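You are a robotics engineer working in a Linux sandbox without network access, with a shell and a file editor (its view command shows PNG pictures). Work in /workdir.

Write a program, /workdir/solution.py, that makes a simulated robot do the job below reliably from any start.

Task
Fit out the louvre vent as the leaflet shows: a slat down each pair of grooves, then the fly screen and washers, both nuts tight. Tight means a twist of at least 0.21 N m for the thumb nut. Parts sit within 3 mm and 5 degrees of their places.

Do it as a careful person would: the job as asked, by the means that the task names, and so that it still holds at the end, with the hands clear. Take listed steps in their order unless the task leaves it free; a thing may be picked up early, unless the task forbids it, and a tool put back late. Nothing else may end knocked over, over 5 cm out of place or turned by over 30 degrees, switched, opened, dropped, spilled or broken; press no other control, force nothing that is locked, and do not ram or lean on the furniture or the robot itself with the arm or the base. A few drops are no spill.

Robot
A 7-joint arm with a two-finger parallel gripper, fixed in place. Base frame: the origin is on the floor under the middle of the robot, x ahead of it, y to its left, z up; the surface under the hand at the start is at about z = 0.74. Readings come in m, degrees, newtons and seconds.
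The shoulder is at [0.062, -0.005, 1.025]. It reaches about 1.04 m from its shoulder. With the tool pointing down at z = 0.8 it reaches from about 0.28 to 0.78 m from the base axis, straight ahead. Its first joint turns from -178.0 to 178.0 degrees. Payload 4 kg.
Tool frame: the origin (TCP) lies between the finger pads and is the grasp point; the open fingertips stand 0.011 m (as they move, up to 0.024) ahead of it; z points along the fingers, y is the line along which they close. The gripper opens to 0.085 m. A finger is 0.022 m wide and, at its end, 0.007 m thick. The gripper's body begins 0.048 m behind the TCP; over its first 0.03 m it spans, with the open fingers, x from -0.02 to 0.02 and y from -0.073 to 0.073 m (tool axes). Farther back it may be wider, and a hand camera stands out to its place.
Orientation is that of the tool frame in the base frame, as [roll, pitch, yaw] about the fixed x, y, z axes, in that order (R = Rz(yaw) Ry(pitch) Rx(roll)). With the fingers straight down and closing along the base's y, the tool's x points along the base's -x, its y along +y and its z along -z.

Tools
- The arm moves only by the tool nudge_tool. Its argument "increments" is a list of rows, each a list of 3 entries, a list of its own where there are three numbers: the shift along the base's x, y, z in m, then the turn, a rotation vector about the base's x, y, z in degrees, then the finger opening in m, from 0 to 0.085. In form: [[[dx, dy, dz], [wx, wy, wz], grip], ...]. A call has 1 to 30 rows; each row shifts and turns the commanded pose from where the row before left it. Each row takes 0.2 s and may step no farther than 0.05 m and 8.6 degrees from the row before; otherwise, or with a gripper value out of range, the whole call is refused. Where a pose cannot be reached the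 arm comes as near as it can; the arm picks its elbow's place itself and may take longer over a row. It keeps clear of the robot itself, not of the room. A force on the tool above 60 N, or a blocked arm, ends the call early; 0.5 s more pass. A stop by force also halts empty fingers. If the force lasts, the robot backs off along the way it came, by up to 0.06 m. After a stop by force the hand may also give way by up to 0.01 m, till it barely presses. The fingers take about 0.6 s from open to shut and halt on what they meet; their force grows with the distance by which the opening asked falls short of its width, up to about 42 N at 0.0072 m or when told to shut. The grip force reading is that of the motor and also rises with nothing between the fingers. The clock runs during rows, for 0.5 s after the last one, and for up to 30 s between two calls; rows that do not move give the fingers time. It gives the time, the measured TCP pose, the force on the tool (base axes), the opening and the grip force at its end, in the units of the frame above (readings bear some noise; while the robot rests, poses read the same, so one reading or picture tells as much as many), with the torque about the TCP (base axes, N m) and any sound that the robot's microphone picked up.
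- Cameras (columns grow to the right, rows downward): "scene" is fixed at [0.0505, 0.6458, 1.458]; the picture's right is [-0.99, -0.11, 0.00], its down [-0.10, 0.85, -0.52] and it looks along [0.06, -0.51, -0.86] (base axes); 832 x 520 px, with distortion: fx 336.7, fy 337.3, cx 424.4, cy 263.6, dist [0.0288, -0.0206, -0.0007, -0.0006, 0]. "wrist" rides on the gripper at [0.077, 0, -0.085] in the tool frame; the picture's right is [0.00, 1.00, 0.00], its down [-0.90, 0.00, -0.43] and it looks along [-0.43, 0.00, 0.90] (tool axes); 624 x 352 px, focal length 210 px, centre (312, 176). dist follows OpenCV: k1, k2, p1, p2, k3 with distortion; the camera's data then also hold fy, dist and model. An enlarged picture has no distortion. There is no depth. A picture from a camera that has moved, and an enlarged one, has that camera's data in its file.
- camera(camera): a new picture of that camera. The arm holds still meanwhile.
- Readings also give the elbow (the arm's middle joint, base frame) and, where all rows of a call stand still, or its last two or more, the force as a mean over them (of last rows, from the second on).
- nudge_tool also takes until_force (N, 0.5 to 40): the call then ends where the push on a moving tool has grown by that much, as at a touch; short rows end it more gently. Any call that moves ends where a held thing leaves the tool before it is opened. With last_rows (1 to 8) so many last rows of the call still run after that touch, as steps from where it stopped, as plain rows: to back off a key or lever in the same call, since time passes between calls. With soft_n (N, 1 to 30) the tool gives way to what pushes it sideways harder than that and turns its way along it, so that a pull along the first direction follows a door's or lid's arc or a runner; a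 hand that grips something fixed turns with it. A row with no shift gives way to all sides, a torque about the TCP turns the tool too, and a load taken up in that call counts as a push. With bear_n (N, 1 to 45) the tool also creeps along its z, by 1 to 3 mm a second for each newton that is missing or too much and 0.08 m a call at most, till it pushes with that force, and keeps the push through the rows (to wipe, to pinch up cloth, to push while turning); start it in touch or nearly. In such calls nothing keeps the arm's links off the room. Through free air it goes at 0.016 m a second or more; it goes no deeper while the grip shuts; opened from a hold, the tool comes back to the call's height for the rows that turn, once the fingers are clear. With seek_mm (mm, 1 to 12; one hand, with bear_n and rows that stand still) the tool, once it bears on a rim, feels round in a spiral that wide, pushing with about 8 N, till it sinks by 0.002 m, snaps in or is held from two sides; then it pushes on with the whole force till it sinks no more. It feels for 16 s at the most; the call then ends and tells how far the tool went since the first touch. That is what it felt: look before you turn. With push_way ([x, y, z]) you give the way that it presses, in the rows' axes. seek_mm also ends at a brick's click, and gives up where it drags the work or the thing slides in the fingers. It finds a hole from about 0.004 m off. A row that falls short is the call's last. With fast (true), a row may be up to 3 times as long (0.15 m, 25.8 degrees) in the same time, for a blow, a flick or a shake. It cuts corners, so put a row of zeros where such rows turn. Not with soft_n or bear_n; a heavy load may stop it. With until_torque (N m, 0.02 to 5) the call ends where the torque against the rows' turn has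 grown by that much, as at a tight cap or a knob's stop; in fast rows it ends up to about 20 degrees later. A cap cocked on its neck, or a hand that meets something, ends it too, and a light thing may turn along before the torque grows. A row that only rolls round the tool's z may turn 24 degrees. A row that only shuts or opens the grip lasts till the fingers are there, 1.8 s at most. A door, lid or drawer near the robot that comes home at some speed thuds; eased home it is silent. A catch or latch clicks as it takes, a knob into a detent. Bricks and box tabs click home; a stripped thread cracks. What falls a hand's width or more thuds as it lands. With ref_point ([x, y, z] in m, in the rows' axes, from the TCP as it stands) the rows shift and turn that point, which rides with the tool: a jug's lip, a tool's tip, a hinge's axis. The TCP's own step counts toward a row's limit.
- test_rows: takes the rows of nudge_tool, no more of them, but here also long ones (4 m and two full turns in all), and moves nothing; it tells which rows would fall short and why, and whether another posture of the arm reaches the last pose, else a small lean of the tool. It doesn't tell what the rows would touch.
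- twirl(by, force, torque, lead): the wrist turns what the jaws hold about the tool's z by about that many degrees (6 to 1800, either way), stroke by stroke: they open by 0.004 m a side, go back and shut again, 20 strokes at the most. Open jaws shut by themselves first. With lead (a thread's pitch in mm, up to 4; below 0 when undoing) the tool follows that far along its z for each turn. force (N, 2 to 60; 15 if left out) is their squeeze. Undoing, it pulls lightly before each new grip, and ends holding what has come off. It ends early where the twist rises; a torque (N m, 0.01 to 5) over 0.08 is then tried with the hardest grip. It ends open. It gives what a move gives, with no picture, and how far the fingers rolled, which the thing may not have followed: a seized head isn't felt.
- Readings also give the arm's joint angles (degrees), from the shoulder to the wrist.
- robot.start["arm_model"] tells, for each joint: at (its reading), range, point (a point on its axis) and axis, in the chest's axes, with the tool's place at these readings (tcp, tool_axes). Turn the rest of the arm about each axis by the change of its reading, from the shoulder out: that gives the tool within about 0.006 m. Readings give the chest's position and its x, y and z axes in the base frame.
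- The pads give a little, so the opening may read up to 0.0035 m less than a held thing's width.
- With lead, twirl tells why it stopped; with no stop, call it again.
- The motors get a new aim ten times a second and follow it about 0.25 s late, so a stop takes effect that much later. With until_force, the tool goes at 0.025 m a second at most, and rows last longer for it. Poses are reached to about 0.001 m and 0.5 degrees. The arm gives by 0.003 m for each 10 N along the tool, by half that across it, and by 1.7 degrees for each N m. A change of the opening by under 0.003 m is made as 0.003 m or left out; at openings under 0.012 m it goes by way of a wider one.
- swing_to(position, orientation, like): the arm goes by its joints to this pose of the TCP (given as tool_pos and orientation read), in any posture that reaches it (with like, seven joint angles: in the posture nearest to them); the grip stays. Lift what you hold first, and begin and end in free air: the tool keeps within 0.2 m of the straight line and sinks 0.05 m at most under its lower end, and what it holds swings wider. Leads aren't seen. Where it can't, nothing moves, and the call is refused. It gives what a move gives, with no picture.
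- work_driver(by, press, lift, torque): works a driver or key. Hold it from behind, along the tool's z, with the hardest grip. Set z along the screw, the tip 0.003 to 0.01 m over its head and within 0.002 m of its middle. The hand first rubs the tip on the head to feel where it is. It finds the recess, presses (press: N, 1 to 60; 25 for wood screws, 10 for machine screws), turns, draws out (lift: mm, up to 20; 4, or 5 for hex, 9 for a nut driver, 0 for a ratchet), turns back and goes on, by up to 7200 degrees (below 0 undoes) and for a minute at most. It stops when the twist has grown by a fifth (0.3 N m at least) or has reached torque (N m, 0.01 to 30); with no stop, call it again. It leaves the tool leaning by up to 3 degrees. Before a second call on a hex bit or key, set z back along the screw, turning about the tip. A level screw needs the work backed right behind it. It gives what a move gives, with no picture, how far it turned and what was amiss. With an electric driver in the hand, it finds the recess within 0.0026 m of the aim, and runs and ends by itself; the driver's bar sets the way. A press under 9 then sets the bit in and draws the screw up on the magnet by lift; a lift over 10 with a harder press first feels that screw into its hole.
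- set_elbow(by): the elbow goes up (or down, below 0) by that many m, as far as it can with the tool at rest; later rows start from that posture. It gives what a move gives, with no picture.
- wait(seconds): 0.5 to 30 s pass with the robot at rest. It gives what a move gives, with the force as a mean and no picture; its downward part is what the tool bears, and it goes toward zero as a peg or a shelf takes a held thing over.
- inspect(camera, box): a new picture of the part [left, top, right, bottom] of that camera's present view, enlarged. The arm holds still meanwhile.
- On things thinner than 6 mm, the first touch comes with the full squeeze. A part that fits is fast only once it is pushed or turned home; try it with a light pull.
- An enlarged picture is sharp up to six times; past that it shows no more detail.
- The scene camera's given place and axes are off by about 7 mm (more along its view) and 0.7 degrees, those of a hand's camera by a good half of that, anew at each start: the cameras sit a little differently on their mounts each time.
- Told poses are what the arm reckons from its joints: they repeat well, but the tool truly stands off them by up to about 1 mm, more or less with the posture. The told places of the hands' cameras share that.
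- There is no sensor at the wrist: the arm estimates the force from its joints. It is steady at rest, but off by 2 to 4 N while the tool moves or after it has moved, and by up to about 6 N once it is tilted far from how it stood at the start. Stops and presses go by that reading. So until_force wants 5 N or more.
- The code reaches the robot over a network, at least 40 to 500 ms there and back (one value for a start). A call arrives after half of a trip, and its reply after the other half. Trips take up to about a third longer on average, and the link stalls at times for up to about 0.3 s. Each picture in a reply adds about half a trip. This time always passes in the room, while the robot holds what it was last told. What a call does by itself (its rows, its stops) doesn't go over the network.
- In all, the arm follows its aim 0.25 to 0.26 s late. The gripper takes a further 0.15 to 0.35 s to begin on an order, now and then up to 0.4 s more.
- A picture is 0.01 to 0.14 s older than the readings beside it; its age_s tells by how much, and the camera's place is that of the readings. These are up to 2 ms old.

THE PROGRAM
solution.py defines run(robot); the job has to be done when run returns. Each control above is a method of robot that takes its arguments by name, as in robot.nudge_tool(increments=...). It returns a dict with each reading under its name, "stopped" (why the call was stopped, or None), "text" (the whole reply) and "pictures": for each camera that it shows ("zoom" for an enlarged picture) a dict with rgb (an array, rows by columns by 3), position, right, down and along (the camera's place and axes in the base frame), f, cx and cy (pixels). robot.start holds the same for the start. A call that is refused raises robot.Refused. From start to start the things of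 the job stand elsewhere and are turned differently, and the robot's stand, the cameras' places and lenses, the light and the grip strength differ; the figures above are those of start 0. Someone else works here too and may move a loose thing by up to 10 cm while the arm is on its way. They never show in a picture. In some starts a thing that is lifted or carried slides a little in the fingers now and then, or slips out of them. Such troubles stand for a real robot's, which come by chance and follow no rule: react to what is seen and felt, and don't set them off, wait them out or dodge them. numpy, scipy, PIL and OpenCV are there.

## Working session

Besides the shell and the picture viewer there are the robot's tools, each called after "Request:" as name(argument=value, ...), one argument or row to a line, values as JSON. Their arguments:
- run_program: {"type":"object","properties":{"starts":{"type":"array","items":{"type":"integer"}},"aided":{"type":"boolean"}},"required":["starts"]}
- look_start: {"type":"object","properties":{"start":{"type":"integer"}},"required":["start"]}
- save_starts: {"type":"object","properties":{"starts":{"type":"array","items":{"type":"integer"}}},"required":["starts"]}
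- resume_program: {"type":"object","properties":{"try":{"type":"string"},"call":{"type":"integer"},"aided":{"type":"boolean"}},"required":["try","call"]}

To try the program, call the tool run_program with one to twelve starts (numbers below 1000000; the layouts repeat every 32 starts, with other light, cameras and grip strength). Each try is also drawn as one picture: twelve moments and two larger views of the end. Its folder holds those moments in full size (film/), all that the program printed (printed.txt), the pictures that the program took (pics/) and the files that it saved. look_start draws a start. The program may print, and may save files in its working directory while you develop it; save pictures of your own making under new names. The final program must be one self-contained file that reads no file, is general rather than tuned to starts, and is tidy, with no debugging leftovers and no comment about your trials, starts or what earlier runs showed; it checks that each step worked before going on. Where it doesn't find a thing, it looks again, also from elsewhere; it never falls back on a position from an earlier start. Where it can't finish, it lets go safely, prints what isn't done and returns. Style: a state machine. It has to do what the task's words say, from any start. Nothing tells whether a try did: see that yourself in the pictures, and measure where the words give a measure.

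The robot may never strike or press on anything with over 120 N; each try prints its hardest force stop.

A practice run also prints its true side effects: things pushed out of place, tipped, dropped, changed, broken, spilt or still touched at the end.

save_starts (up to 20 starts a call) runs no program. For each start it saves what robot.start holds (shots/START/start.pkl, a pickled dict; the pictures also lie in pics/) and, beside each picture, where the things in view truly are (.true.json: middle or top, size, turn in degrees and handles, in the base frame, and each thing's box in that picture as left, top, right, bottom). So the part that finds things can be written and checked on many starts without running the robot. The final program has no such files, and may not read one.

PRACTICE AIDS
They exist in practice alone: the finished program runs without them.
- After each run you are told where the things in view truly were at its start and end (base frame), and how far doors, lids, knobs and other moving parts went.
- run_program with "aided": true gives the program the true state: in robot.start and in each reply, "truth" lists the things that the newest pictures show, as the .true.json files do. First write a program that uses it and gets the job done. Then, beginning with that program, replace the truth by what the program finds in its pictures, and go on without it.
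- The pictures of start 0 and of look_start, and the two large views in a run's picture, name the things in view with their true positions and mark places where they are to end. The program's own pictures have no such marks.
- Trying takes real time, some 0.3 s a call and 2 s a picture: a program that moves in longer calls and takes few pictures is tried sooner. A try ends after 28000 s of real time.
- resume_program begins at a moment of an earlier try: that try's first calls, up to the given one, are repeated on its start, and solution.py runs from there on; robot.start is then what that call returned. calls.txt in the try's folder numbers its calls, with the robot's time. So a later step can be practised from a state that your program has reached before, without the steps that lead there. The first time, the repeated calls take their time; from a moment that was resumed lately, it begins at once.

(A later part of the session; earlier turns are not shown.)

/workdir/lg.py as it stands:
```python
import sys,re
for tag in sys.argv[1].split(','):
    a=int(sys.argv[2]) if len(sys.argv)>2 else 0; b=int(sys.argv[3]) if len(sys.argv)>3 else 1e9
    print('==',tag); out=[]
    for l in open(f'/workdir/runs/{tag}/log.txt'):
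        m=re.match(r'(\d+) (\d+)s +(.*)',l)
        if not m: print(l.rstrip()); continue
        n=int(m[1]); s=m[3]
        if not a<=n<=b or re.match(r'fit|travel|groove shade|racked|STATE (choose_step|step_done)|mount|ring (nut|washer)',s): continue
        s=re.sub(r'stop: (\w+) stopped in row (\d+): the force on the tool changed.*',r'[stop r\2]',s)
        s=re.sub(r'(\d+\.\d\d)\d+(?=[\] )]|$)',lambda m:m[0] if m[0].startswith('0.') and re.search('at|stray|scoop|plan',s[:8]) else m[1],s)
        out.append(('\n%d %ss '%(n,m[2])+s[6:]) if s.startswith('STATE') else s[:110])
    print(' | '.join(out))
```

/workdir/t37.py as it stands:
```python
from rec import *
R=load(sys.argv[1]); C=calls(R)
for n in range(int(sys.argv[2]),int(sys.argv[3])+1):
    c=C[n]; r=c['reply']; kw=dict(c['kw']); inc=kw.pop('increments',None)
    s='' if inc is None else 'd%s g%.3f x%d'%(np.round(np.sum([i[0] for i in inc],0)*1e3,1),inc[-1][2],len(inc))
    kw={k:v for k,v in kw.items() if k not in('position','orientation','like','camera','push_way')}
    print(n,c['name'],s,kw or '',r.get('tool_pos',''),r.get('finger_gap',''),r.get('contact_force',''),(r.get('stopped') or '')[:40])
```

```bash
cd /workdir; cat src/50_plan.py; python lg.py 027_start79 | head -150 | cut -c1-200
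```

```text
# ---------------------------------------------------------------- choosing grips

SLAT_OPENING = 0.022
SLAT_RELEASE = 0.013
SLAT_SPAN = 0.066                              # the opening for a grip across its width
SLAT_BITES = (0.030, 0.022, 0.016)             # how far the pads reach over a slat's edge
SLAT_LIFT = 0.08
SLAT_END = np.array([SLAT_HALF - 0.008, 0, 0])
SLAT_STAND = 0.1325                            # u of the middle of the flats at the vent's ends
SLAT_PRESS = 16
SLAT_LAID = 0.113                              # u of the middle of a fallen slat that is laid on the vent
SLAT_STIRRED = 0.0004                          # a held slat whose end shows this far off has moved
SLAT_SLIDE = 0.005                             # a slat that has slid farther is gripped anew
SLAT_SEATED = 0.0575                           # its lower edge down the groove, when home


def in_groove(vent, groove, side, depth, along=0.0):
    """A slat with its x toward `side` of v and its lower edge `depth` down a pair of grooves."""
    mouth = Pose([GROOVE_U[groove], 0, 0], turn("y", -GROOVE_TILT) @ turn("z", 90 * side))
    return vent * mouth * Pose([along, 0, SLAT_WIDE - depth])


def way_into_groove(vent, groove, side):
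    """A slat clear over the studs, then just over the mouths, then well down the grooves."""
    over = in_groove(vent, groove, side, -0.012)
    return over.shifted(0.035 * UP), over, in_groove(vent, groove, side, 0.03)


def standing(vent, u, side):
    """A slat that stands almost upright on the vent's face."""
    return vent * Pose([u, 0, 0.0005], turn("y", -10) @ turn("z", 90 * side)) * Pose(SLAT_WIDE * UP)


def slat_grip(lean, offset, bite):
    """The tool's pose in a slat's axes. Leaning along the slat takes the wrist off the robot's body."""
    axes = hand_axes(0, lean)
    return Pose([-offset, 0, fingertip(0) * -axes[2, 2] + 0.011 * abs(axes[2, 0]) - bite], axes)


def release_depth(bench, entering, grip, *ignored):
    """How deep the hand can take a slat from the mouths of its grooves, or 0 if that is not deep enough."""
    points = bench.points(*ignored)
    return next((depth for depth in np.arange(0.036, 0.019, -0.002) if bench.clearance(
        entering * Pose(-depth * UP) * grip, hand_boxes(SLAT_RELEASE), points) > 0.002), 0)


def canted(cant, bite):
    """Jaws that meet a slat `cant` degrees askew turn it as they shut. Gives where it will be in them,
    in its present axes, and the opening that takes it in."""
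    gap = (SLAT_THICK + bite * np.sin(np.radians(abs(cant)))) / np.cos(np.radians(cant))
    side = np.array([0, np.sign(cant) / 2, 0])
    return Pose(SLAT_THICK * side, turn("x", cant)) * Pose(-gap * side), max(SLAT_OPENING, gap + 0.01)


def ways_round(slat):
    """The poses that stand for the same slat, with neither long edge that points down as the upper one."""
    poses = (slat * Pose(-SLAT_WIDE / 2 * UP, turn("xz", angles)) * Pose(SLAT_WIDE / 2 * UP)
             for angles in itertools.product((0, 180), repeat=2))
    return [pose for pose in poses if pose.R[2, 2] > -0.2]


def face_take(arm, slat, grip, bite, points):
    """The least canted way to get the jaws over a slat's upper edge: (cant, posture, slack), or None."""
    tilt = np.degrees(np.arccos(np.clip(slat.R[2, 2], -1, 1)))
    righting = [cant * -np.sign(slat.R[2, 1]) for cant in range(20, 61, 5) if cant < tilt]
    for cant in [0, 4, -4, 8, -8, 12, -12] + righting:
        seat, opening = canted(cant, bite)
        way = [slat * seat * Pose(back * UP) * grip for back in (0, 0.015, 0.03, 0.06)]
        q, slack = arm.kin.posture(way[0], way[-1], way[0].shifted(SLAT_LIFT * UP))
        if slack > 8 and all(arm.bench.clearance(tool, hand_boxes(opening), points) > 0.002 for tool in way):
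            return cant, q, slack
    return None


def plan_slat(arm, vent, groove, slats):
    """Which of some slats goes into a groove and how it is held by its faces, or None."""
    best, plan, points = -np.inf, None, arm.bench.points()
    for lean, offset, bite in itertools.product(range(20, 61, 5), (0.0, 0.02, 0.04, 0.06), SLAT_BITES):
        if offset > 0.002 * (lean - 20):       # the slat's far end has to stay in the picture
            continue
        grip = slat_grip(lean, offset, bite)
        for side in (1, -1):
            put, put_slack = arm.kin.posture(*(pose * grip for pose in way_into_groove(vent, groove, side)))
            depth = put_slack > 4 and release_depth(arm.bench, in_groove(vent, groove, side, 0), grip, *slats)
            base = min(put_slack, 16) + 1500 * min(depth, 0.026) + 700 * bite - 60 * offset - 0.1 * lean
            for name in slats if depth and base + 16 > best else ():
                for slat in ways_round(slats[name]):
                    take = face_take(arm, slat, grip, bite, points)
                    if take:
                        cant, q, slack = take
                        merit = base + min(slack, 16) - 8 * abs(cant) ** 0.5 - 0.02 * np.abs(put - q).sum()
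                        if merit > best:
                            seat, opening = canted(cant, bite)
                            best, plan = merit, SimpleNamespace(name=name, slat=slat, seat=seat, opening=opening,
                                                                grip=grip, groove=groove, side=side)
                            plan.dev = (lean, offset, bite, cant, depth, slack, np.abs(put - q).max())  #dev
    return plan


def laid_out(vent, heading):
    """The upper face of a slat that lies across the far end of the vent, with room under its near edge."""
    return vent * Pose.flat(SLAT_LAID, 0, SLAT_THICK, heading)


def plan_edge_grip(arm, vent, slats):
    """How one of some slats that lie more or less flat is held across its width, or None."""
    kin, bench = arm.kin, arm.bench
    best, plan = -np.inf, None
    for name, slat in slats.items():
        points = bench.points(name)
        face = max((slat * Pose.flat(0, 0, 0, yaw) * SLAT_FACE for yaw in (0, 180)), key=lambda face: face.R[2, 2])
        if face.R[2, 2] < 0.75:
            continue
        if face.p[2] < bench.table + SLAT_THICK + 0.003:
            face = Pose.flat(*face.p[:2], bench.table + SLAT_THICK, face.yaw)
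        for flip, lean, bite, offset in itertools.product((0, 180), (0, 12, 25), (0.011, 0.008, 0.0052),
                                                          np.arange(-0.1, 0.101, 0.005)):
            merit = 2000 * bite - 0.5 * lean - 200 * abs(offset)
            axes = hand_axes(0, lean)
            grip = Pose([offset, 0, fingertip(SLAT_WIDE) * -axes[2, 2] + 0.011 * abs(axes[2, 0]) - bite], axes)
            start = face * Pose.flat(0, 0, 0, flip)
            way = [start * Pose(back * UP) * grip for back in (0, 0.02, 0.06)]
            if (merit + 16 > best and bench.clearance(way[0], hand_boxes(SLAT_WIDE), points) > 0.0005
                    and all(bench.clearance(tool, hand_boxes(SLAT_SPAN), points) > 0.0025 for tool in way)):
                q, slack = kin.posture(*way, way[0].shifted(SLAT_LIFT * UP))
                for heading in (90, -90) if slack > 8 else ():
                    laid = laid_out(vent, heading) * grip
                    put, put_slack = kin.posture(laid.shifted(0.06 * UP), laid)
                    total = merit + min(slack, put_slack, 16) - 0.02 * np.abs(put - q).sum()
                    if put_slack > 6 and total > best:
                        best, plan = total, SimpleNamespace(name=name, face=start, grip=grip, heading=heading)
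                        plan.dev = (lean, bite, offset, slack, put_slack)  #dev
    return plan


def ring_grip(kind, lean):
    """The tool's pose in a ring's axes, with the pads' lowest corner just over the ring's underside."""
    axes = hand_axes(0, lean)
    corner = axes @ [-0.011 * np.sign(lean), 0, fingertip(2 * kind.radius)]
    inset = -np.sign(lean) * max(0.005, 0.011 - 0.0004 * abs(lean))
    return Pose([inset, 0, 0.002 - kind.height] - corner, axes)


def on_stud(vent, stud, height, heading=0.0):
    return Pose.flat(*vent.out([0, STUD_V[stud], height]), heading)


def plan_ring(arm, vent, kind, name, ring, stud):
    """The ring's pose with a side toward each pad, the tool's pose in its axes, and its heading on the stud."""
    kin, bench = arm.kin, arm.bench
    hand, points = hand_boxes(kind.opening), bench.points(name)
    for lean in (0, 8, -8, 16, 24, -16, 32):
        grip, takes, puts = ring_grip(kind, lean), [], []
        for turned in np.arange(0, 360, max(kind.pitch, 15)):
            pose = ring * Pose.flat(0, 0, 0, turned)
            way = [(pose * grip).shifted(rise * UP) for rise in (0.09, 0.04, 0.02, 0)]
            slack = kin.posture(*way)[1]
            room = min(bench.clearance(tool, hand, points, table=False) for tool in way) if slack > 6 else 0
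            if room > 0.005:
                hidden = np.all(abs(vent.into(pose.out([0.06, 0, 0]))[:2]) < VENT_OUTER)     # from the camera
                turning = abs(wrap(pose.yaw - kin.azimuth(ring.p)))
                takes.append((min(slack, 25) + 1500 * min(room, 0.025) - 0.03 * turning - 15 * hidden, pose))
        for heading in vent.yaw + np.array([-90, 90]) * np.sign(STUD_V[stud]):
            if kin.posture(*(on_stud(vent, stud, h, heading) * grip for h in (0.09, kind.rest)))[1] > 8:
                puts.append(heading)
        if takes and puts:
            return max(takes, key=lambda take: take[0])[1], grip, puts[0]
    raise Setback(f"the hand has no room round the {kind.name}")


def plan_righting(arm, vent, kind, name, ring):
    """The tool's poses that take a toppled ring across its width, and that set it down beside the vent,
    nearly a quarter turn closer to right side up."""
    middle, tip = ring.out(-kind.head / 2 * UP), fingertip(2 * kind.radius)
    depth = min(0.009, middle[2] - ring.out(kind.body)[:, 2].min() - 0.002)     # of the pads' lowest corner
    hand, points = hand_boxes(kind.opening), arm.bench.points(name)

    def slack(tool, room):
        way = tool.shifted(0.06 * UP), tool
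        return arm.kin.posture(*way)[1] if all(arm.bench.clearance(pose, hand, points, False) > room for pose in way) else 0

    if ring.R[2, 2] < -0.7:
        swings, ways = (80,), list(itertools.product(ring.yaw + np.arange(0, 360, kind.pitch), (1, -1)))
    else:
        swings, ways = (70, 55, 40), [(bearing(ring.R[:, 2]), 1), (bearing(-ring.R[:, 2]), -1)]
    for swing, lean, (heading, sense) in itertools.product(swings, range(-20, 61, 10), ways):
        axes, last = hand_axes(heading, lean), lean + sense * swing
        inset = depth / np.abs(axes[2]).sum()
        grip = Pose([np.sign(lean) * (0.011 - inset), 0, inset - tip])
        take = Pose(middle, axes) * grip
        if -20 <= last <= 60 and slack(take, 0.002) > 8:
            sunk = -np.min(grip.out([[-0.011, 0, tip], [0.011, 0, tip]]) @ hand_axes(0, last)[2])
            spots = vent.out([[u, v, max(kind.radius, sunk) + 0.003 - VENT_HEIGHT]
                              for u in (-0.04, 0.03, 0.1) for v in (-0.25, -0.32)])
            put = max((Pose(spot, hand_axes(arm.kin.azimuth(spot) + turned, last)) * grip
                       for spot in spots for turned in (0, 45, -45, 90, -90)), key=lambda put: slack(put, 0.02))
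            if slack(put, 0.02) > 8:
                return take, put
    raise Setback(f"the hand has no room to right the {kind.name}")
== 027_start79

0 0s survey | 
3 5s calibrate | seat [0.1141 0.0350 0.1002] | 
26 46s find_slats | hidden () | slats 6 0 | 
43 90s choose_slat | plan 0 slat loose 5 (20 0.0000 0.0160 0 0.0260 34.29 94.51) | 
43 90s take_slat | 
61 114s carry_slat | slat shift -0.2065 | 
66 124s insert_slat | enter 0.00 0.00 at 6.22 rise -0.00 tip 0.75 [-1.40 0.40 0.70] | enter 0.00 0.02 at 25.80 rise -0.02 tip -0.01 [0.10 0.00 0.00] | 
77 135s check_slat | height 0 -0.46 | 
85 155s choose_slat | plan 1 slat loose 4 (20 0.0000 0.0300 0 0.0340 37.68 90.80) | 
85 155s take_slat | 
106 184s carry_slat | slat shift 0.1228 | 
111 194s insert_slat | enter 0.00 0.00 at 6.10 rise -0.00 tip -0.88 [0.00 0.30 0.20] | enter 0.00 0.03 at 34.32 rise -0.02 tip 0.12 [0.30 0.90 -0.70] | 
127 209s check_slat | height 1 -0.53 | 
135 229s choose_slat | plan 2 slat loose 3 (20 0.0000 0.0300 0 0.0360 43.10 91.34) | 
135 229s take_slat | 
155 259s carry_slat | slat shift 0.0165 | 
160 270s insert_slat | enter 0.00 0.00 at 6.81 rise -2.36 tip 0.19 [-0.30 2.00 -0.30] | 
172 280s square_slat | touch [-0.24 0.49 4.88] [-0.80 -0.40 6.00] | press [-0.55 0.39 3.88] [0.37 0.07 0.10] [-0.80 0.60 13.90] | squared [1.43 -0.08 4.92] [-0.02 0.11 0.01] | 
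179 293s carry_slat | slat shift 0.0111 | 
184 299s insert_slat | enter 0.70 0.00 at 4.05 rise 1.30 tip 1.20 [-2.30 1.80 7.20] | 
196 309s square_slat | touch [0.31 0.59 3.16] [-0.80 0.60 1.00] | press [-0.89 0.38 -0.34] [0.56 0.73 0.01] [-1.40 -1.30 16.10] | squared [1.63 -0.17 4.82] [-0.02 0.83 -0.04] | 
203 322s carry_slat | slat shift 0.0198 | 
208 328s insert_slat | enter 0.00 0.00 at 5.50 rise -0.00 tip 0.19 [-0.80 1.70 0.70] | enter 0.00 0.03 at 37.13 rise -0.02 tip 0.33 [-1.20 1.40 0.10] | 
224 343s check_slat | height 2 -0.06 | 
232 364s choose_slat | plan 3 slat loose 2 (20 0.0000 0.0300 0 0.0360 45.52 96.51) | 
232 364s take_slat | 
249 392s carry_slat | slat shift -0.1978 | 
254 402s insert_slat | enter 0.00 0.00 at 6.06 rise -0.00 tip -0.03 [0.40 0.50 0.90] | enter 0.00 0.03 at 36.35 rise 0.02 tip -0.01 [-0.30 0.70 -0.60] | 
267 415s check_slat | height 3 -0.15 | 
275 436s choose_slat | plan 4 slat loose 0 (20 0.0000 0.0300 0 0.0360 32.17 173.69) | 
275 436s take_slat | 
293 466s carry_slat | slat shift -3.13 | 
301 481s square_slat | touch [0.78 0.66 6.40] [-0.60 0.20 4.40] | press [0.47 1.83 4.98] [0.49 0.22 -0.14] [-3.70 -1.20 14.40] | squared [0.54 -0.21 5.40] [-0.06 -0.03 0.04] | press [-0.70 2.70 -0.16]
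315 502s carry_slat | slat shift None | 
319 507s square_slat | touch [-0.28 0.44 2.22] [0.30 1.00 -0.30] | press [-0.76 0.83 -0.20] [0.57 0.02 -0.12] [-3.50 0.70 15.00] | squared [-1.82 0.12 -7.48] [-0.02 -0.21 -0.02] | 
326 519s carry_slat | slat shift None | 
330 523s square_slat | touch [-0.43 0.01 2.01] [-1.10 0.90 -0.40] | press [-0.70 0.59 -0.35] [0.58 0.10 -0.10] [-3.90 -0.60 14.30] | squared [-2.57 -0.01 -7.38] [0.00 -0.17 0.02] | 
337 536s carry_slat | slat shift None | 
341 540s square_slat | touch [0.18 -0.08 3.11] [-0.20 0.70 -1.00] | press [-0.62 -0.10 0.05] [0.44 0.10 0.01] [-2.60 -0.90 14.70] | squared [-3.17 -0.01 -7.39] [-0.02 -0.03 -0.03] | 
348 552s carry_slat | slat shift None | 
352 557s square_slat | touch [-0.59 0.68 2.76] [-0.90 1.50 0.40] | press [-0.88 0.61 0.01] [0.77 -0.02 0.27] [-2.30 1.10 14.00] | squared [-4.31 0.03 -7.49] [0.03 -0.09 0.01] | 
359 569s carry_slat | slat shift None | 
363 573s square_slat | touch [0.19 1.23 3.60] [-0.50 1.70 0.30] | press [-0.31 1.18 -0.16] [0.36 -0.03 -0.32] [-4.10 0.60 13.90] | squared [-4.85 0.39 -7.27] [-0.02 -0.10 -0.02] | 
370 586s carry_slat | slat shift None | 
374 590s square_slat | touch [1.11 0.07 3.08] [-0.70 0.70 0.00] | press [0.12 0.64 -0.08] [0.40 0.16 0.19] [-3.30 0.30 14.40] | squared [-4.99 0.10 -7.18] [-0.02 0.05 -0.00] | 
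381 603s carry_slat | slat shift None | 
385 607s square_slat | SETBACK the slat does not enter its grooves | 
385 607s recover | 
387 609s find_vent | 
391 617s carry_slat | slat shift None | 
396 626s square_slat | touch [0.08 0.40 3.48] [0.30 0.80 -0.60] | press [-0.16 1.71 1.89] [0.52 0.26 -0.01] [-3.20 0.00 14.20] | squared [-5.32 0.07 -4.88] [-0.00 0.32 0.03] | 
403 638s carry_slat | slat shift None | 
407 643s square_slat | touch [-0.01 1.04 2.93] [-0.90 1.00 -0.30] | press [-0.53 1.25 -0.34] [0.27 0.04 0.13] [-3.40 -0.70 14.80] | squared [-5.77 -0.08 -4.76] [-0.03 0.37 -0.00] | 
414 655s carry_slat | slat shift None | 
418 659s square_slat | touch [-0.52 0.71 2.62] [-1.40 1.40 0.00] | press [-1.12 0.42 -0.09] [0.61 -0.01 -0.31] [-3.80 0.20 15.00] | squared [-6.92 0.20 -4.45] [-0.00 0.37 0.04] | 
425 672s carry_slat | slat shift None | 
429 676s square_slat | touch [0.13 -0.02 2.89] [-0.10 1.60 -1.10] | press [-0.54 0.81 -0.53] [0.46 0.08 0.17] [-4.20 0.70 15.10] | squared [-7.49 -0.29 -4.63] [0.06 0.47 -0.03] | 
436 689s carry_slat | slat shift None | 
440 693s square_slat | touch [0.43 0.85 3.57] [-0.40 0.70 -0.80] | press [-0.17 0.81 -0.28] [0.51 0.02 -0.13] [-4.50 0.40 15.60] | squared [-7.99 0.16 -4.74] [0.02 0.53 -0.03] | 
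447 705s carry_slat | slat shift None | 
451 710s square_slat | touch [0.17 0.47 2.55] [-0.60 0.80 -1.10] | press [-0.30 1.15 -0.22] [0.39 0.21 0.09] [-4.20 0.20 14.70] | squared [-8.73 0.02 -4.70] [-0.07 0.69 -0.02] | 
458 722s carry_slat | slat shift None | 
462 726s square_slat | touch [-0.01 0.66 3.78] [1.10 1.50 0.70] | press [-0.40 0.90 -0.14] [0.49 0.05 0.10] [-2.00 0.70 14.90] | squared [-9.48 0.04 -4.93] [-0.01 0.70 0.00] | 
469 739s carry_slat | slat shift None | 
473 743s square_slat | SETBACK the slat does not enter its grooves | 
473 743s recover | 
475 746s find_vent | 
479 753s carry_slat | slat shift None | 
484 762s square_slat | touch [-0.05 0.79 2.97] [0.20 0.70 0.00] | press [-0.54 1.56 0.16] [0.46 -0.01 -0.25] [-4.60 0.40 14.80] | squared [-10.03 -0.40 -4.45] [-0.06 0.63 -0.02] | 
491 775s carry_slat | slat shift None | 
495 779s square_slat | touch [-0.07 0.85 3.25] [-0.10 0.50 -0.90] | press [0.01 1.27 -0.38] [0.12 0.12 0.06] [-3.30 -0.30 15.20] | squared [-10.32 -0.09 -4.71] [-0.04 0.79 -0.02] | 
502 792s carry_slat | slat shift None | 
506 796s square_slat | touch [-0.28 0.87 2.59] [0.60 1.00 0.20] | press [-0.77 1.31 -0.24] [0.71 -0.00 -0.13] [-3.70 0.40 14.90] | squared [-11.25 0.11 -4.93] [-0.04 0.78 0.02] | 
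513 808s carry_slat | slat shift None | 
517 812s square_slat | touch [-0.07 -0.05 3.50] [-0.70 1.70 -0.30] | press [-0.56 0.40 0.04] [0.45 0.01 -0.27] [-3.90 1.20 15.00] | squared [-11.76 -0.00 -4.75] [0.00 0.77 -0.01] | 
524 825s carry_slat | slat shift None | 
528 829s square_slat | touch [-0.05 0.69 2.87] [0.00 1.60 -0.80] | press [-0.84 0.80 -0.12] [0.17 -0.23 -0.08] [-1.90 2.20 13.80] | squared [-12.40 0.09 -4.85] [-0.01 0.53 -0.02] | 
535 842s carry_slat | slat shift None | 
539 846s square_slat | touch [-0.25 -0.37 2.94] [-0.20 1.70 -0.80] | press [-0.74 0.35 0.03] [0.44 0.11 0.13] [-4.70 0.50 16.30] | squared [-13.14 -0.05 -4.40] [-0.02 0.62 -0.02] | 
546 859s carry_slat | slat shift None | 
550 863s square_slat | touch [0.58 0.63 3.09] [1.00 1.10 -0.50] | press [-0.10 0.75 -0.81] [0.53 -0.01 -0.06] [-2.90 0.60 14.10] | squared [-13.38 0.01 -4.75] [-0.05 0.64 0.03] | 
557 875s carry_slat | slat shift None | 
561 880s square_slat | SETBACK the slat does not enter its grooves | 
561 880s recover | 
563 882s find_vent | 
567 889s carry_slat | slat shift None | 
572 898s square_slat | touch [-0.19 -0.32 2.66] [1.40 2.50 -0.40] | press [-0.90 0.34 -0.10] [0.33 0.00 0.02] [-2.60 1.50 14.60] | squared [-14.43 -0.12 -4.77] [-0.04 0.66 -0.02] | 
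579 911s carry_slat | slat shift None | 
583 915s square_slat | touch [0.42 0.39 3.16] [-0.50 2.00 -0.20] | press [0.22 0.70 -0.14] [0.23 0.03 -0.29] [-3.30 -1.00 14.70] | squared [-14.29 0.37 -4.68] [0.03 0.67 -0.01] | 
590 928s carry_slat | slat shift None | 
594 932s square_slat | touch [-0.08 0.67 2.37] [-0.10 2.00 0.30] | press [-0.67 0.70 -0.30] [0.40 0.07 0.05] [-2.10 1.60 13.70] | squared [-14.76 -0.13 -4.56] [-0.03 0.78 -0.00] | 
601 944s carry_slat | slat shift None | 
605 949s square_slat | touch [0.53 0.34 2.47] [1.00 2.10 0.30] | press [0.35 0.47 0.18] [0.14 -0.13 -0.02] [-2.40 0.10 13.90] | squared [-14.62 0.07 -4.66] [-0.04 0.64 0.01] | 
612 961s carry_slat | slat shift None | 
616 965s square_slat | touch [-0.24 0.16 2.11] [0.00 1.40 0.20] | press [-0.76 0.80 -0.01] [0.33 -0.00 -0.03] [-3.20 0.70 14.70] | squared [-15.25 0.09 -4.43] [-0.03 0.67 -0.00] | 
623 978s carry_slat | slat shift None | 
627 982s square_slat | touch [0.37 0.67 4.34] [-0.50 2.30 -0.50] | press [0.15 0.69 -0.31] [0.15 0.03 -0.24] [-3.90 1.80 14.80] | squared [-15.33 -0.01 -4.13] [-0.10 0.75 -0.01] | 
634 995s carry_slat | slat shift None | 
638 999s square_slat | touch [0.22 0.13 3.77] [-0.60 2.30 -0.70] | press [-0.46 0.54 -0.80] [0.56 0.07 -0.02] [-3.80 1.20 15.30] | squared [-16.01 0.14 -4.57] [-0.01 0.79 0.02] | 
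645 1011s carry_slat | slat shift None | 
649 1016s square_slat | SETBACK the slat does not enter its grooves | 
649 1016s recover | 
651 1018s find_vent | 
655 1025s carry_slat | slat shift None | 
660 1035s square_slat | touch [0.18 0.23 2.88] [1.80 0.80 -0.30] | press [-0.32 0.50 -0.32] [0.48 0.15 0.04] [-2.10 -0.50 15.20] | squared [-16.33 0.27 -4.54] [0.00 0.95 -0.00] | 
667 1047s carry_slat | slat shift None | 
671 1051s square_slat | touch [0.11 0.83 2.12] [-0.20 3.60 -1.90] | press [-0.37 0.98 -0.38] [0.39 0.09 0.02] [-3.30 2.70 15.00] | squared [-16.91 -0.17 -4.80] [0.00 1.01 0.02] | 
678 1064s carry_slat | slat shift None | 
682 1068s square_slat | touch [-0.18 0.14 2.96] [0.50 1.90 -1.30] | press [-0.56 0.66 -0.00] [0.41 0.03 -0.01] [-2.80 1.00 15.10] | squared [-17.40 -0.19 -4.61] [-0.02 1.02 0.03] | 
689 1081s carry_slat | slat shift None | 
693 1085s square_slat | touch [0.30 0.44 3.18] [1.00 1.50 -0.40] | press [-0.58 1.43 -0.07] [0.28 -0.07 -0.04] [-3.30 0.90 15.90] | squared [-18.11 -0.38 -4.33] [0.00 0.98 0.01] | 
700 1097s carry_slat | slat shift None | 
704 1102s square_slat | touch [-0.12 1.47 3.43] [0.50 2.30 0.10] | press [-0.81 1.29 -0.42] [0.29 -0.22 0.03] [-2.30 0.70 14.70] | squared [-18.95 -0.33 -4.83] [-0.04 0.72 0.06] | 
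711 1114s carry_slat | slat shift None | 
715 1118s square_slat | touch [0.00 0.28 2.63] [0.10 1.70 -0.30] | press [-0.38 1.07 0.02] [0.44 -0.19 -0.06] [-3.40 -0.30 14.80] | squared [-19.41 -0.21 -4.46] [0.02 0.57 -0.00] | 
722 1131s carry_slat | slat shift None | 
726 1135s square_slat | touch [-0.22 0.05 2.87] [-0.40 0.60 -0.10] | press [-0.71 0.28 0.05] [0.48 0.04 -0.08] [-2.60 -0.30 14.60] | squared [-20.46 -0.07 -4.32] [0.01 0.58 0.02] | 
733 1147s carry_slat | slat shift None | 
737 1152s square_slat | SETBACK the slat does not enter its grooves | 
737 1152s recover | 
739 1154s find_vent | 
743 1161s carry_slat | slat shift None | 
748 1170s square_slat | touch [-0.02 0.45 3.38] [-0.20 0.90 -0.30] | press [-0.58 1.51 2.27] [0.41 0.38 0.10] [-3.80 -1.10 15.40] | squared [-21.10 0.04 -1.88] [-0.00 0.95 -0.03] | 
755 1183s carry_slat | slat shift None | 
759 1187s square_slat | touch [0.80 0.03 3.23] [-0.50 1.70 -0.40] | press [0.30 0.36 -0.07] [0.56 0.03 -0.21] [-1.90 1.40 13.50] | squared [-20.87 -0.00 -1.74] [0.00 0.99 0.03] | 
766 1200s carry_slat | slat shift None | 
770 1204s square_slat | touch [0.08 0.92 4.12] [0.00 1.50 0.70] | press [-0.41 1.70 3.58] [0.71 0.32 -0.09] [-2.20 0.10 14.90] | squared [-21.45 -0.35 2.09] [0.02 1.30 0.03] | 
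777 1216s carry_slat | slat shift None | 
781 1221s square_slat | touch [0.04 0.46 2.74] [-0.50 1.40 -1.00] | press [-0.35 0.85 -0.09] [0.63 0.13 -0.06] [-3.30 0.20 14.80] | squared [-21.94 0.13 2.02] [0.03 1.40 -0.04] | 
788 1233s carry_slat | slat shift None | 
792 1237s square_slat | touch [-0.93 0.52 2.60] [0.40 2.20 -0.50] | press [-0.83 0.55 0.15] [0.52 -0.03 0.17] [-3.50 0.20 14.90] | squared [-22.96 -0.09 2.59] [-0.06 1.38 -0.02] | 
799 1250s carry_slat | slat shift None | 
803 1254s square_slat | touch [-0.61 0.43 3.96] [-0.20 2.50 -2.00] | press [-1.21 0.41 -0.03] [0.71 -0.14 0.04] [-3.50 0.50 14.80] | squared [-24.52 0.33 2.53] [-0.04 1.20 -0.03] | 
810 1267s carry_slat | slat shift None | 
814 1271s square_slat | touch [0.15 0.71 3.13] [0.40 1.30 -1.50] | press [-1.04 1.51 -0.19] [0.35 0.08 -0.36] [-3.50 -0.20 14.50] | squared [-25.44 0.28 2.45] [0.00 1.27 0.03] | 
821 1284s carry_slat | slat shift None | 
825 1288s square_slat | SETBACK the slat does not enter its grooves | 
825 1288s recover | 
827 1290s find_vent | 
831 1298s carry_slat | slat shift None | 
836 1307s square_slat | touch [0.58 0.11 2.21] [0.00 1.10 -1.80] | press [-0.01 1.00 -0.11] [0.41 -0.09 0.11] [-3.30 -0.60 14.60] | squared [-25.82 -0.17 2.54] [0.00 1.21 0.00] | 
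843 1319s carry_slat | slat shift -25.90 | 
847 1324s square_slat | touch [-0.00 0.28 3.68] [1.00 1.40 -1.00] | press [-0.30 0.81 3.54] [0.52 0.30 -0.20] [-2.40 -0.50 14.40] | squared [-1.79 0.10 6.34] [-0.02 1.52 0.01] | press [-25.19 1.54 -0.
861 1345s carry_slat | slat shift None | 
865 1349s square_slat | [stop r3] | touch [-1.01 5.19 30.44] [-0.20 1.70 0.10] | press [-1.21 6.05 30.28] [0.59 0.06 -0.11] [-2.60 0.50 15.10] | squared [0.05 -0.04 22.00] [-0.07 -0.22 0.03] | press [
879 1370s carry_slat | slat shift None | 
883 1374s square_slat | touch [0.41 -0.20 3.22] [1.00 1.00 -1.20] | press [-0.78 1.06 -0.15] [0.34 0.04 0.10] [-2.90 -0.10 15.50] | squared [-27.31 0.19 -8.74] [0.00 0.05 -0.03] | 
890 1387s carry_slat | slat shift None | 
```

```bash
cd /workdir; python t37.py 027_start79 301 319 | cut -c1-260; python lg.py 027_start79 301 318 | cut -c1-600
```

```text
301 inspect  {'box': [253, 0, 357, 59]}    
302 swing_to   [0.561, 0.2018, 0.888] 0.0061 [-1.7, 0.3, -0.3] 
303 swing_to   [0.6245, 0.2011, 0.8948] 0.0061 [-2.0, 1.1, 0.2] 
304 nudge_tool d[ -0.1  -0.6 -46.5] g0.000 x4 {'until_force': 12} [0.624, 0.1997, 0.8517] 0.0061 [-0.6, 0.2, 4.4] 
305 nudge_tool d[0. 0. 0.] g0.000 x15 {'bear_n': 16} [0.6254, 0.2, 0.8505] 0.0061 [-3.7, -1.2, 14.4] 
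306 inspect  {'box': [150, 0, 462, 176]}    
307 inspect  {'box': [254, 4, 358, 63]}    
308 nudge_tool d[0. 0. 0.] g0.013 x1  [0.625, 0.2, 0.8506] 0.0129 [-0.3, 0.8, 0.8] 
309 nudge_tool d[ 1.4  0.5 -3.4] g0.013 x1 {'until_force': 10} [0.6252, 0.2006, 0.8376] 0.0129 [-1.1, 1.7, 0.9] 
310 nudge_tool d[0. 0. 0.] g0.000 x1  [0.6253, 0.2005, 0.8378] 0.0061 [0.0, 1.9, 1.3] 
311 wait  {'seconds': 0.5} [0.6252, 0.2005, 0.8378] 0.0061 [-0.1, 1.8, 1.4] 
312 nudge_tool d[0. 0. 0.] g0.000 x15 {'bear_n': 16} [0.6261, 0.2009, 0.8381] 0.0061 [-4.0, 0.3, 15.8] 
313 inspect  {'box': [149, 0, 461, 176]}    
314 inspect  {'box': [254, 0, 358, 59]}    
315 nudge_tool d[ 0.  0. 50.] g0.000 x5  [0.625, 0.2008, 0.8784] 0.0061 [-0.6, 0.9, -0.6] 
316 swing_to   [0.5637, 0.2014, 0.8772] 0.0061 [0.2, 0.9, -1.9] 
317 swing_to   [0.5028, 0.202, 0.8751] 0.0061 [-1.0, 1.8, -1.0] 
318 camera      
319 inspect  {'box': [254, 0, 358, 59]}    
== 027_start79
slat shift -3.13 | 
301 481s square_slat | touch [0.78 0.66 6.40] [-0.60 0.20 4.40] | press [0.47 1.83 4.98] [0.49 0.22 -0.14] [-3.70 -1.20 14.40] | squared [0.54 -0.21 5.40] [-0.06 -0.03 0.04] | press [-0.70 2.70 -0.16] [0.81 0.06 -0.21] [-4.00 0.30 15.80] | squared [-0.83 0.20 -7.42] [-0.05 -0.22 0.06] | 
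315 502s carry_slat
```

```bash
cd /workdir; python lg.py 027_start77 | grep -v "^[0-9]* [0-9]*s \(take_slat\|choose_slat\|check_slat\)" | cut -c1-420 | head -70
```

```text
== 027_start77

0 0s survey | 
7 19s calibrate | seat [0.0481 0.0195 0.1166] | 
31 68s find_slats | hidden () | slats 6 0 | 
61 132s carry_slat | stop: swing_to the held thing left the tool; the commanded pose is now the measured one | SETBACK the part slipped out of the fingers | DROP at [0.2809 0.3570 0.8791] lifted [-0.0321 -0.0757 0.0671] carry_slat | 
62 135s recover | 
64 138s find_vent | 
69 148s find_slats | hidden () | red at [0.2888 0.3733 0.7695] 0.8758 | stray [0.2758 0.3795 0.7557 -49.54 -5.39 -83.03] -19541.03 0.9104 0.0599 | slats 5 1 | 
99 225s take_by_edges | 
106 255s lay_out_slat | [stop r7] | 
112 266s take_stray | scoop 0.0107 [-3.90 0.9000 2.90] | scoop 0.0061 [-2.70 -0.2000 -4.40] | 
123 297s carry_slat | slat shift -6.32 | 
126 301s square_slat | touch [0.00 0.35 3.09] [-0.80 0.70 -0.90] | press [-0.02 -0.11 0.03] [0.22 -0.35 -0.29] [-2.30 -1.20 12.50] | squared [5.52 0.00 -0.05] [-0.02 -0.41 -0.00] | 
133 316s carry_slat | slat shift 0.0113 | 
137 321s insert_slat | enter 0.00 0.00 at 5.94 rise -0.02 tip 0.10 [-2.00 1.20 -2.00] | enter 0.00 0.02 at 24.39 rise -0.03 tip 0.28 [-1.70 -0.10 -3.40] | 
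177 391s carry_slat | slat shift -0.1123 | 
183 401s insert_slat | enter 0.00 0.00 at 6.57 rise -0.00 tip 0.58 [-1.70 0.00 -1.50] | enter 0.00 0.03 at 35.87 rise -0.01 tip -0.29 [-1.50 0.20 -1.20] | 
230 478s carry_slat | slat shift 0.0046 | 
235 488s insert_slat | enter 0.00 0.00 at 5.17 rise 0.00 tip 0.16 [-1.80 0.00 -1.00] | enter 0.00 0.03 at 36.89 rise -0.00 tip -0.03 [-1.50 0.50 -2.30] | 
281 566s carry_slat | slat shift -0.9729 | 
286 576s square_slat | touch [0.65 0.03 3.29] [-0.40 -0.20 -0.10] | press [0.04 0.35 1.71] [0.19 0.07 -0.12] [-1.70 -1.50 14.10] | squared [-0.04 -0.05 2.66] [-0.04 0.28 0.05] | 
293 591s carry_slat | slat shift -0.0676 | 
297 596s insert_slat | enter 0.00 0.00 at 5.63 rise -3.23 tip 0.50 [-3.00 5.90 -0.10] | 
309 610s square_slat | [stop r4] | touch [0.15 0.61 6.89] [-0.70 0.60 -0.40] | press [-0.24 0.69 6.78] [0.34 0.10 0.05] [-2.00 -1.20 15.80] | squared [0.17 0.00 9.54] [0.00 0.39 -0.02] | press [-0.57 0.59 -0.30] [0.72 -0.21 0.19] [-1.70 1.30 15.90] | squared [-0.94 0.01 -4.38] [0.03 -0.31 -0.00] | 
323 635s carry_slat | slat shift None | 
327 640s square_slat | touch [0.34 0.06 2.21] [0.00 0.50 -0.70] | press [-0.06 0.31 -0.17] [0.62 -0.13 0.06] [-2.20 -1.60 16.00] | squared [-0.99 -0.01 -4.45] [-0.03 -0.46 0.02] | 
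334 656s carry_slat | slat shift None | 
339 662s square_slat | touch [0.15 0.44 3.20] [0.20 1.90 0.10] | press [-0.57 0.18 2.53] [0.18 -0.06 -0.00] [-1.40 0.60 13.50] | squared [-0.21 0.04 -1.86] [-0.06 -0.58 0.04] | 
346 677s carry_slat | slat shift -0.0648 | 
350 683s insert_slat | enter 0.70 0.00 at 5.22 rise None tip 0.12 [-2.30 0.60 1.70] | 
358 692s square_slat | touch [0.46 0.65 3.72] [-0.40 -1.10 1.30] | press [0.01 -0.40 -0.26] [0.47 0.29 -0.25] [-1.10 -1.20 14.00] | squared [-0.43 0.15 -2.19] [-0.01 -0.34 -0.03] | 
365 707s carry_slat | slat shift None | 
369 712s square_slat | touch [0.26 0.45 3.59] [-2.30 1.20 -1.80] | press [0.14 -0.43 -0.11] [0.56 -0.32 -0.00] [-3.20 -1.00 13.20] | squared [-0.21 0.20 -2.50] [-0.06 -0.65 0.05] | 
376 727s carry_slat | slat shift None | 
380 733s square_slat | touch [0.49 -0.53 3.12] [-1.20 0.90 -0.30] | press [0.32 -0.84 -0.07] [0.33 -0.43 -0.28] [-3.90 -0.50 16.30] | squared [-0.21 -0.04 -2.50] [-0.05 -1.06 0.04] | 
387 748s carry_slat | slat shift -3.00 | 
391 754s square_slat | SETBACK the slat does not enter its grooves | 
391 754s recover | 
393 757s find_vent | 
400 773s carry_slat | slat shift -3.19 | 
407 791s square_slat | [stop r4] | touch [0.27 0.94 6.00] [-0.70 1.10 0.30] | press [-0.28 1.42 5.71] [0.03 -0.29 -0.14] [-2.30 -1.10 14.20] | squared [-0.20 0.13 3.70] [-0.06 -1.35 0.00] | 
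414 806s carry_slat | slat shift 0.0304 | 
419 812s insert_slat | enter 0.70 0.00 at 4.70 rise 2.24 tip 0.39 [-2.80 2.20 1.80] | 
426 821s square_slat | touch [0.16 0.38 3.43] [-1.30 0.50 3.00] | press [-0.63 -0.08 -0.34] [0.39 0.08 -0.03] [-2.70 -0.30 15.20] | squared [-0.26 -0.02 3.38] [0.03 -1.25 0.02] | 
433 835s carry_slat | slat shift -0.0866 | 
437 841s insert_slat | enter 0.00 0.00 at 5.80 rise -1.30 tip -0.63 [-0.30 0.00 -1.50] | 
449 854s square_slat | touch [0.25 0.71 3.26] [-0.20 -0.10 -0.20] | press [-0.14 0.48 2.59] [0.10 -0.20 -0.12] [-2.20 -1.10 15.00] | squared [-0.22 -0.03 5.98] [0.01 -1.49 0.04] | press [-0.51 0.49 -0.19] [0.42 -0.11 -0.05] [-2.30 0.10 16.20] | squared [-0.43 -0.11 -4.65] [0.00 -0.29 -0.02] | 
463 879s carry_slat | slat shift None | 
467 885s square_slat | touch [-0.24 0.06 2.44] [-1.30 1.10 -0.20] | press [-0.16 0.35 -0.25] [0.21 -0.11 0.12] [-1.80 0.00 13.90] | squared [-0.72 -0.13 -4.82] [-0.02 -0.45 0.00] | 
474 900s carry_slat | slat shift None | 
478 906s square_slat | touch [0.07 1.33 4.55] [0.30 -0.90 3.40] | press [-0.26 1.24 4.26] [0.09 -0.03 0.17] [-0.40 -1.50 14.10] | squared [0.23 -0.09 -0.33] [-0.00 -0.52 0.00] | 
485 921s carry_slat | slat shift 0.0327 | 
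490 927s insert_slat | enter 0.70 0.00 at 6.21 rise 0.00 tip 0.21 [-2.30 2.00 -1.50] | enter 0.70 0.03 at 36.66 rise 0.00 tip -0.25 [-3.00 3.00 -2.10] | 
515 969s find_slats | hidden () | slats 2 0 | 
541 1023s carry_slat | slat shift -0.0223 | 
546 1032s insert_slat | enter 0.35 0.00 at 6.59 rise -0.01 tip -0.12 [-2.20 1.20 -1.20] | enter 0.35 0.03 at 36.16 rise -0.02 tip -0.20 [-2.90 0.70 -2.50] | 
586 1107s carry_slat | slat shift -0.1118 | 
591 1117s insert_slat | enter 0.17 0.00 at 6.52 rise -0.00 tip 0.08 [-1.40 1.10 -1.00] | enter 0.17 0.03 at 36.16 rise -0.02 tip -0.44 [-1.50 0.90 -2.70] | 
616 1159s find_screen | screen [0.40 -0.25 0.74] [-0.00 -0.00 1.00] 0.94 382 | 
620 1168s take_screen | 
633 1210s fit_screen | screen moved [-0.14 -0.53 -0.10] [-0.01 0.13 0.05] | enter [0.00 0.00] [0.39 0.10 27.73] [1.20 1.70 -1.10] | down [0.14 0.19 7.82] [0.80 0.50 -1.60] | 
650 1233s check_screen | 
651 1233s find_rings | 
677 1257s take_ring | plan washer 0.0000 [0.0000 0.0000 0.0180] -89.83 | SETBACK the washer is not where it was | 
682 1267s recover | 
684 1270s find_vent | 
687 1274s find_rings | 
714 1300s take_ring | plan washer 180.00 [0.0000 0.0000 0.0180] -89.97 | gripped 0.02 | 
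726 1327s fit_ring | ring moved [-0.65 -0.29 -0.20] [0.00 0.54 -0.00] 0.98 | enter [0.00 0.00] [-0.03 -0.67 -8.09] [2.10 1.70 0.10] | down [-0.06 -0.07 0.71] [1.60 -0.40 0.60] | 
```

```bash
cd /workdir; cat t37.py; cat src/10_arm.py | sed -n 1,75p; cat src/15_hand.py
```

```text
from rec import *
R=load(sys.argv[1]); C=calls(R)
for n in range(int(sys.argv[2]),int(sys.argv[3])+1):
    c=C[n]; r=c['reply']; kw=dict(c['kw']); inc=kw.pop('increments',None)
    s='' if inc is None else 'd%s g%.3f x%d'%(np.round(np.sum([i[0] for i in inc],0)*1e3,1),inc[-1][2],len(inc))
    kw={k:v for k,v in kw.items() if k not in('position','orientation','like','camera','push_way')}
    print(n,c['name'],s,kw or '',r.get('tool_pos',''),r.get('finger_gap',''),r.get('contact_force',''),(r.get('stopped') or '')[:40])
# ---------------------------------------------------------------- geometry

UP = np.array([0.0, 0.0, 1.0])


def unit(v):
    v = np.asarray(v, float)
    return v / np.linalg.norm(v, axis=-1, keepdims=True)


def turn(axis, degrees):
    return Rotation.from_euler(axis, degrees, degrees=True).as_matrix()


def rotvec(matrix):
    return Rotation.from_matrix(matrix).as_rotvec(degrees=True)


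def from_rotvec(degrees):
    return Rotation.from_rotvec(degrees, degrees=True).as_matrix()


def wrap(degrees, period=360.0):
    return (degrees + period / 2) % period - period / 2


def bearing(v):
    return float(np.degrees(np.arctan2(v[1], v[0])))


def along_bearing(degrees):
    return turn("z", degrees)[:, 0]


def hand_axes(heading, lean=0.0):
    """Fingers down, the camera side toward `heading`, the tips leaned that way."""
    return turn("z", heading) @ turn("y", -lean) @ np.diag([1.0, -1.0, -1.0])


class Pose:
    """A place `p` and the axes `R` that stand there."""

    def __init__(self, p, R=None):
        self.p = np.array(p, float)
        self.R = np.eye(3) if R is None else np.array(R, float)

    @staticmethod
    def flat(x, y, z, yaw):
        return Pose([x, y, z], turn("z", yaw))

    def __mul__(self, other):
        return Pose(self.out(other.p), self.R @ other.R)

    def inverse(self):
        return Pose(-self.p @ self.R, self.R.T)

    def out(self, points):
        return np.asarray(points, float) @ self.R.T + self.p

    def into(self, points):
        return (np.asarray(points, float) - self.p) @ self.R

    def shifted(self, by):
        return Pose(self.p + by, self.R)

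    def adjusted(self, x):
        """Shifted by x[:3] (mm) and turned by x[3:6] (degrees) in its own axes."""
        return self * Pose(np.asarray(x[:3]) * 1e-3, from_rotvec(x[3:6]))

    @property
    def yaw(self):
        return bearing(self.R[:, 0])


# ---------------------------------------------------------------- the arm's reach
# ---------------------------------------------------------------- the hand's shape

CAMERA_LEAN = 25.5                             # with this lean the camera looks straight down
CAMERA = Pose([0.0768, 0.0, -0.0847], turn("y", -CAMERA_LEAN) @ turn("z", 90))


def fingertip(gap):
    """How far the fingertips stand ahead of the TCP."""
    return float(np.interp(gap, [0.025, 0.04, 0.06, 0.085], [0.024, 0.0223, 0.0185, 0.011]))


def finger_boxes(gap):
    """The fingers and their links as boxes (lower and upper corner, tool axes)."""
    tip, inner = fingertip(gap), gap / 2
    left = [[[-0.011, inner, tip - 0.020], [0.011, inner + 0.008, tip]],
            [[-0.011, inner, tip - 0.038], [0.011, inner + 0.013, tip - 0.020]],
            [[-0.014, inner, tip - 0.046], [0.014, inner + 0.024, tip - 0.038]],
            [[-0.020, inner, tip - 0.058], [0.020, inner + 0.033, tip - 0.046]],
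            [[-0.020, 0.0, tip - 0.072], [0.020, min(inner + 0.046, 0.075), tip - 0.058]],
            [[-0.020, 0.0, -0.078], [0.020, 0.064 + 0.12 * gap, -0.048]]]
    return np.vstack([left, np.sort(np.array(left) * [1, -1, 1], 1)])


def hand_boxes(gap):
    """All of the hand up to the wrist: fingers, body, camera and forward arm link."""
    return np.vstack([finger_boxes(gap),
                      [[[-0.038, -0.055, -0.110], [0.038, 0.055, -0.072]],
                       [[-0.055, -0.045, -0.150], [0.045, 0.045, -0.110]],
                       [[0.060, -0.018, -0.118], [0.100, 0.018, -0.078]],
                       [[0.000, -0.047, -0.200], [0.085, 0.047, -0.135]],
                       [[-0.047, -0.047, -0.360], [0.047, 0.047, -0.150]]]])


def corners(box, margin=0.0):
    return np.array(list(itertools.product(*np.transpose(box) + [-margin, margin])))
```

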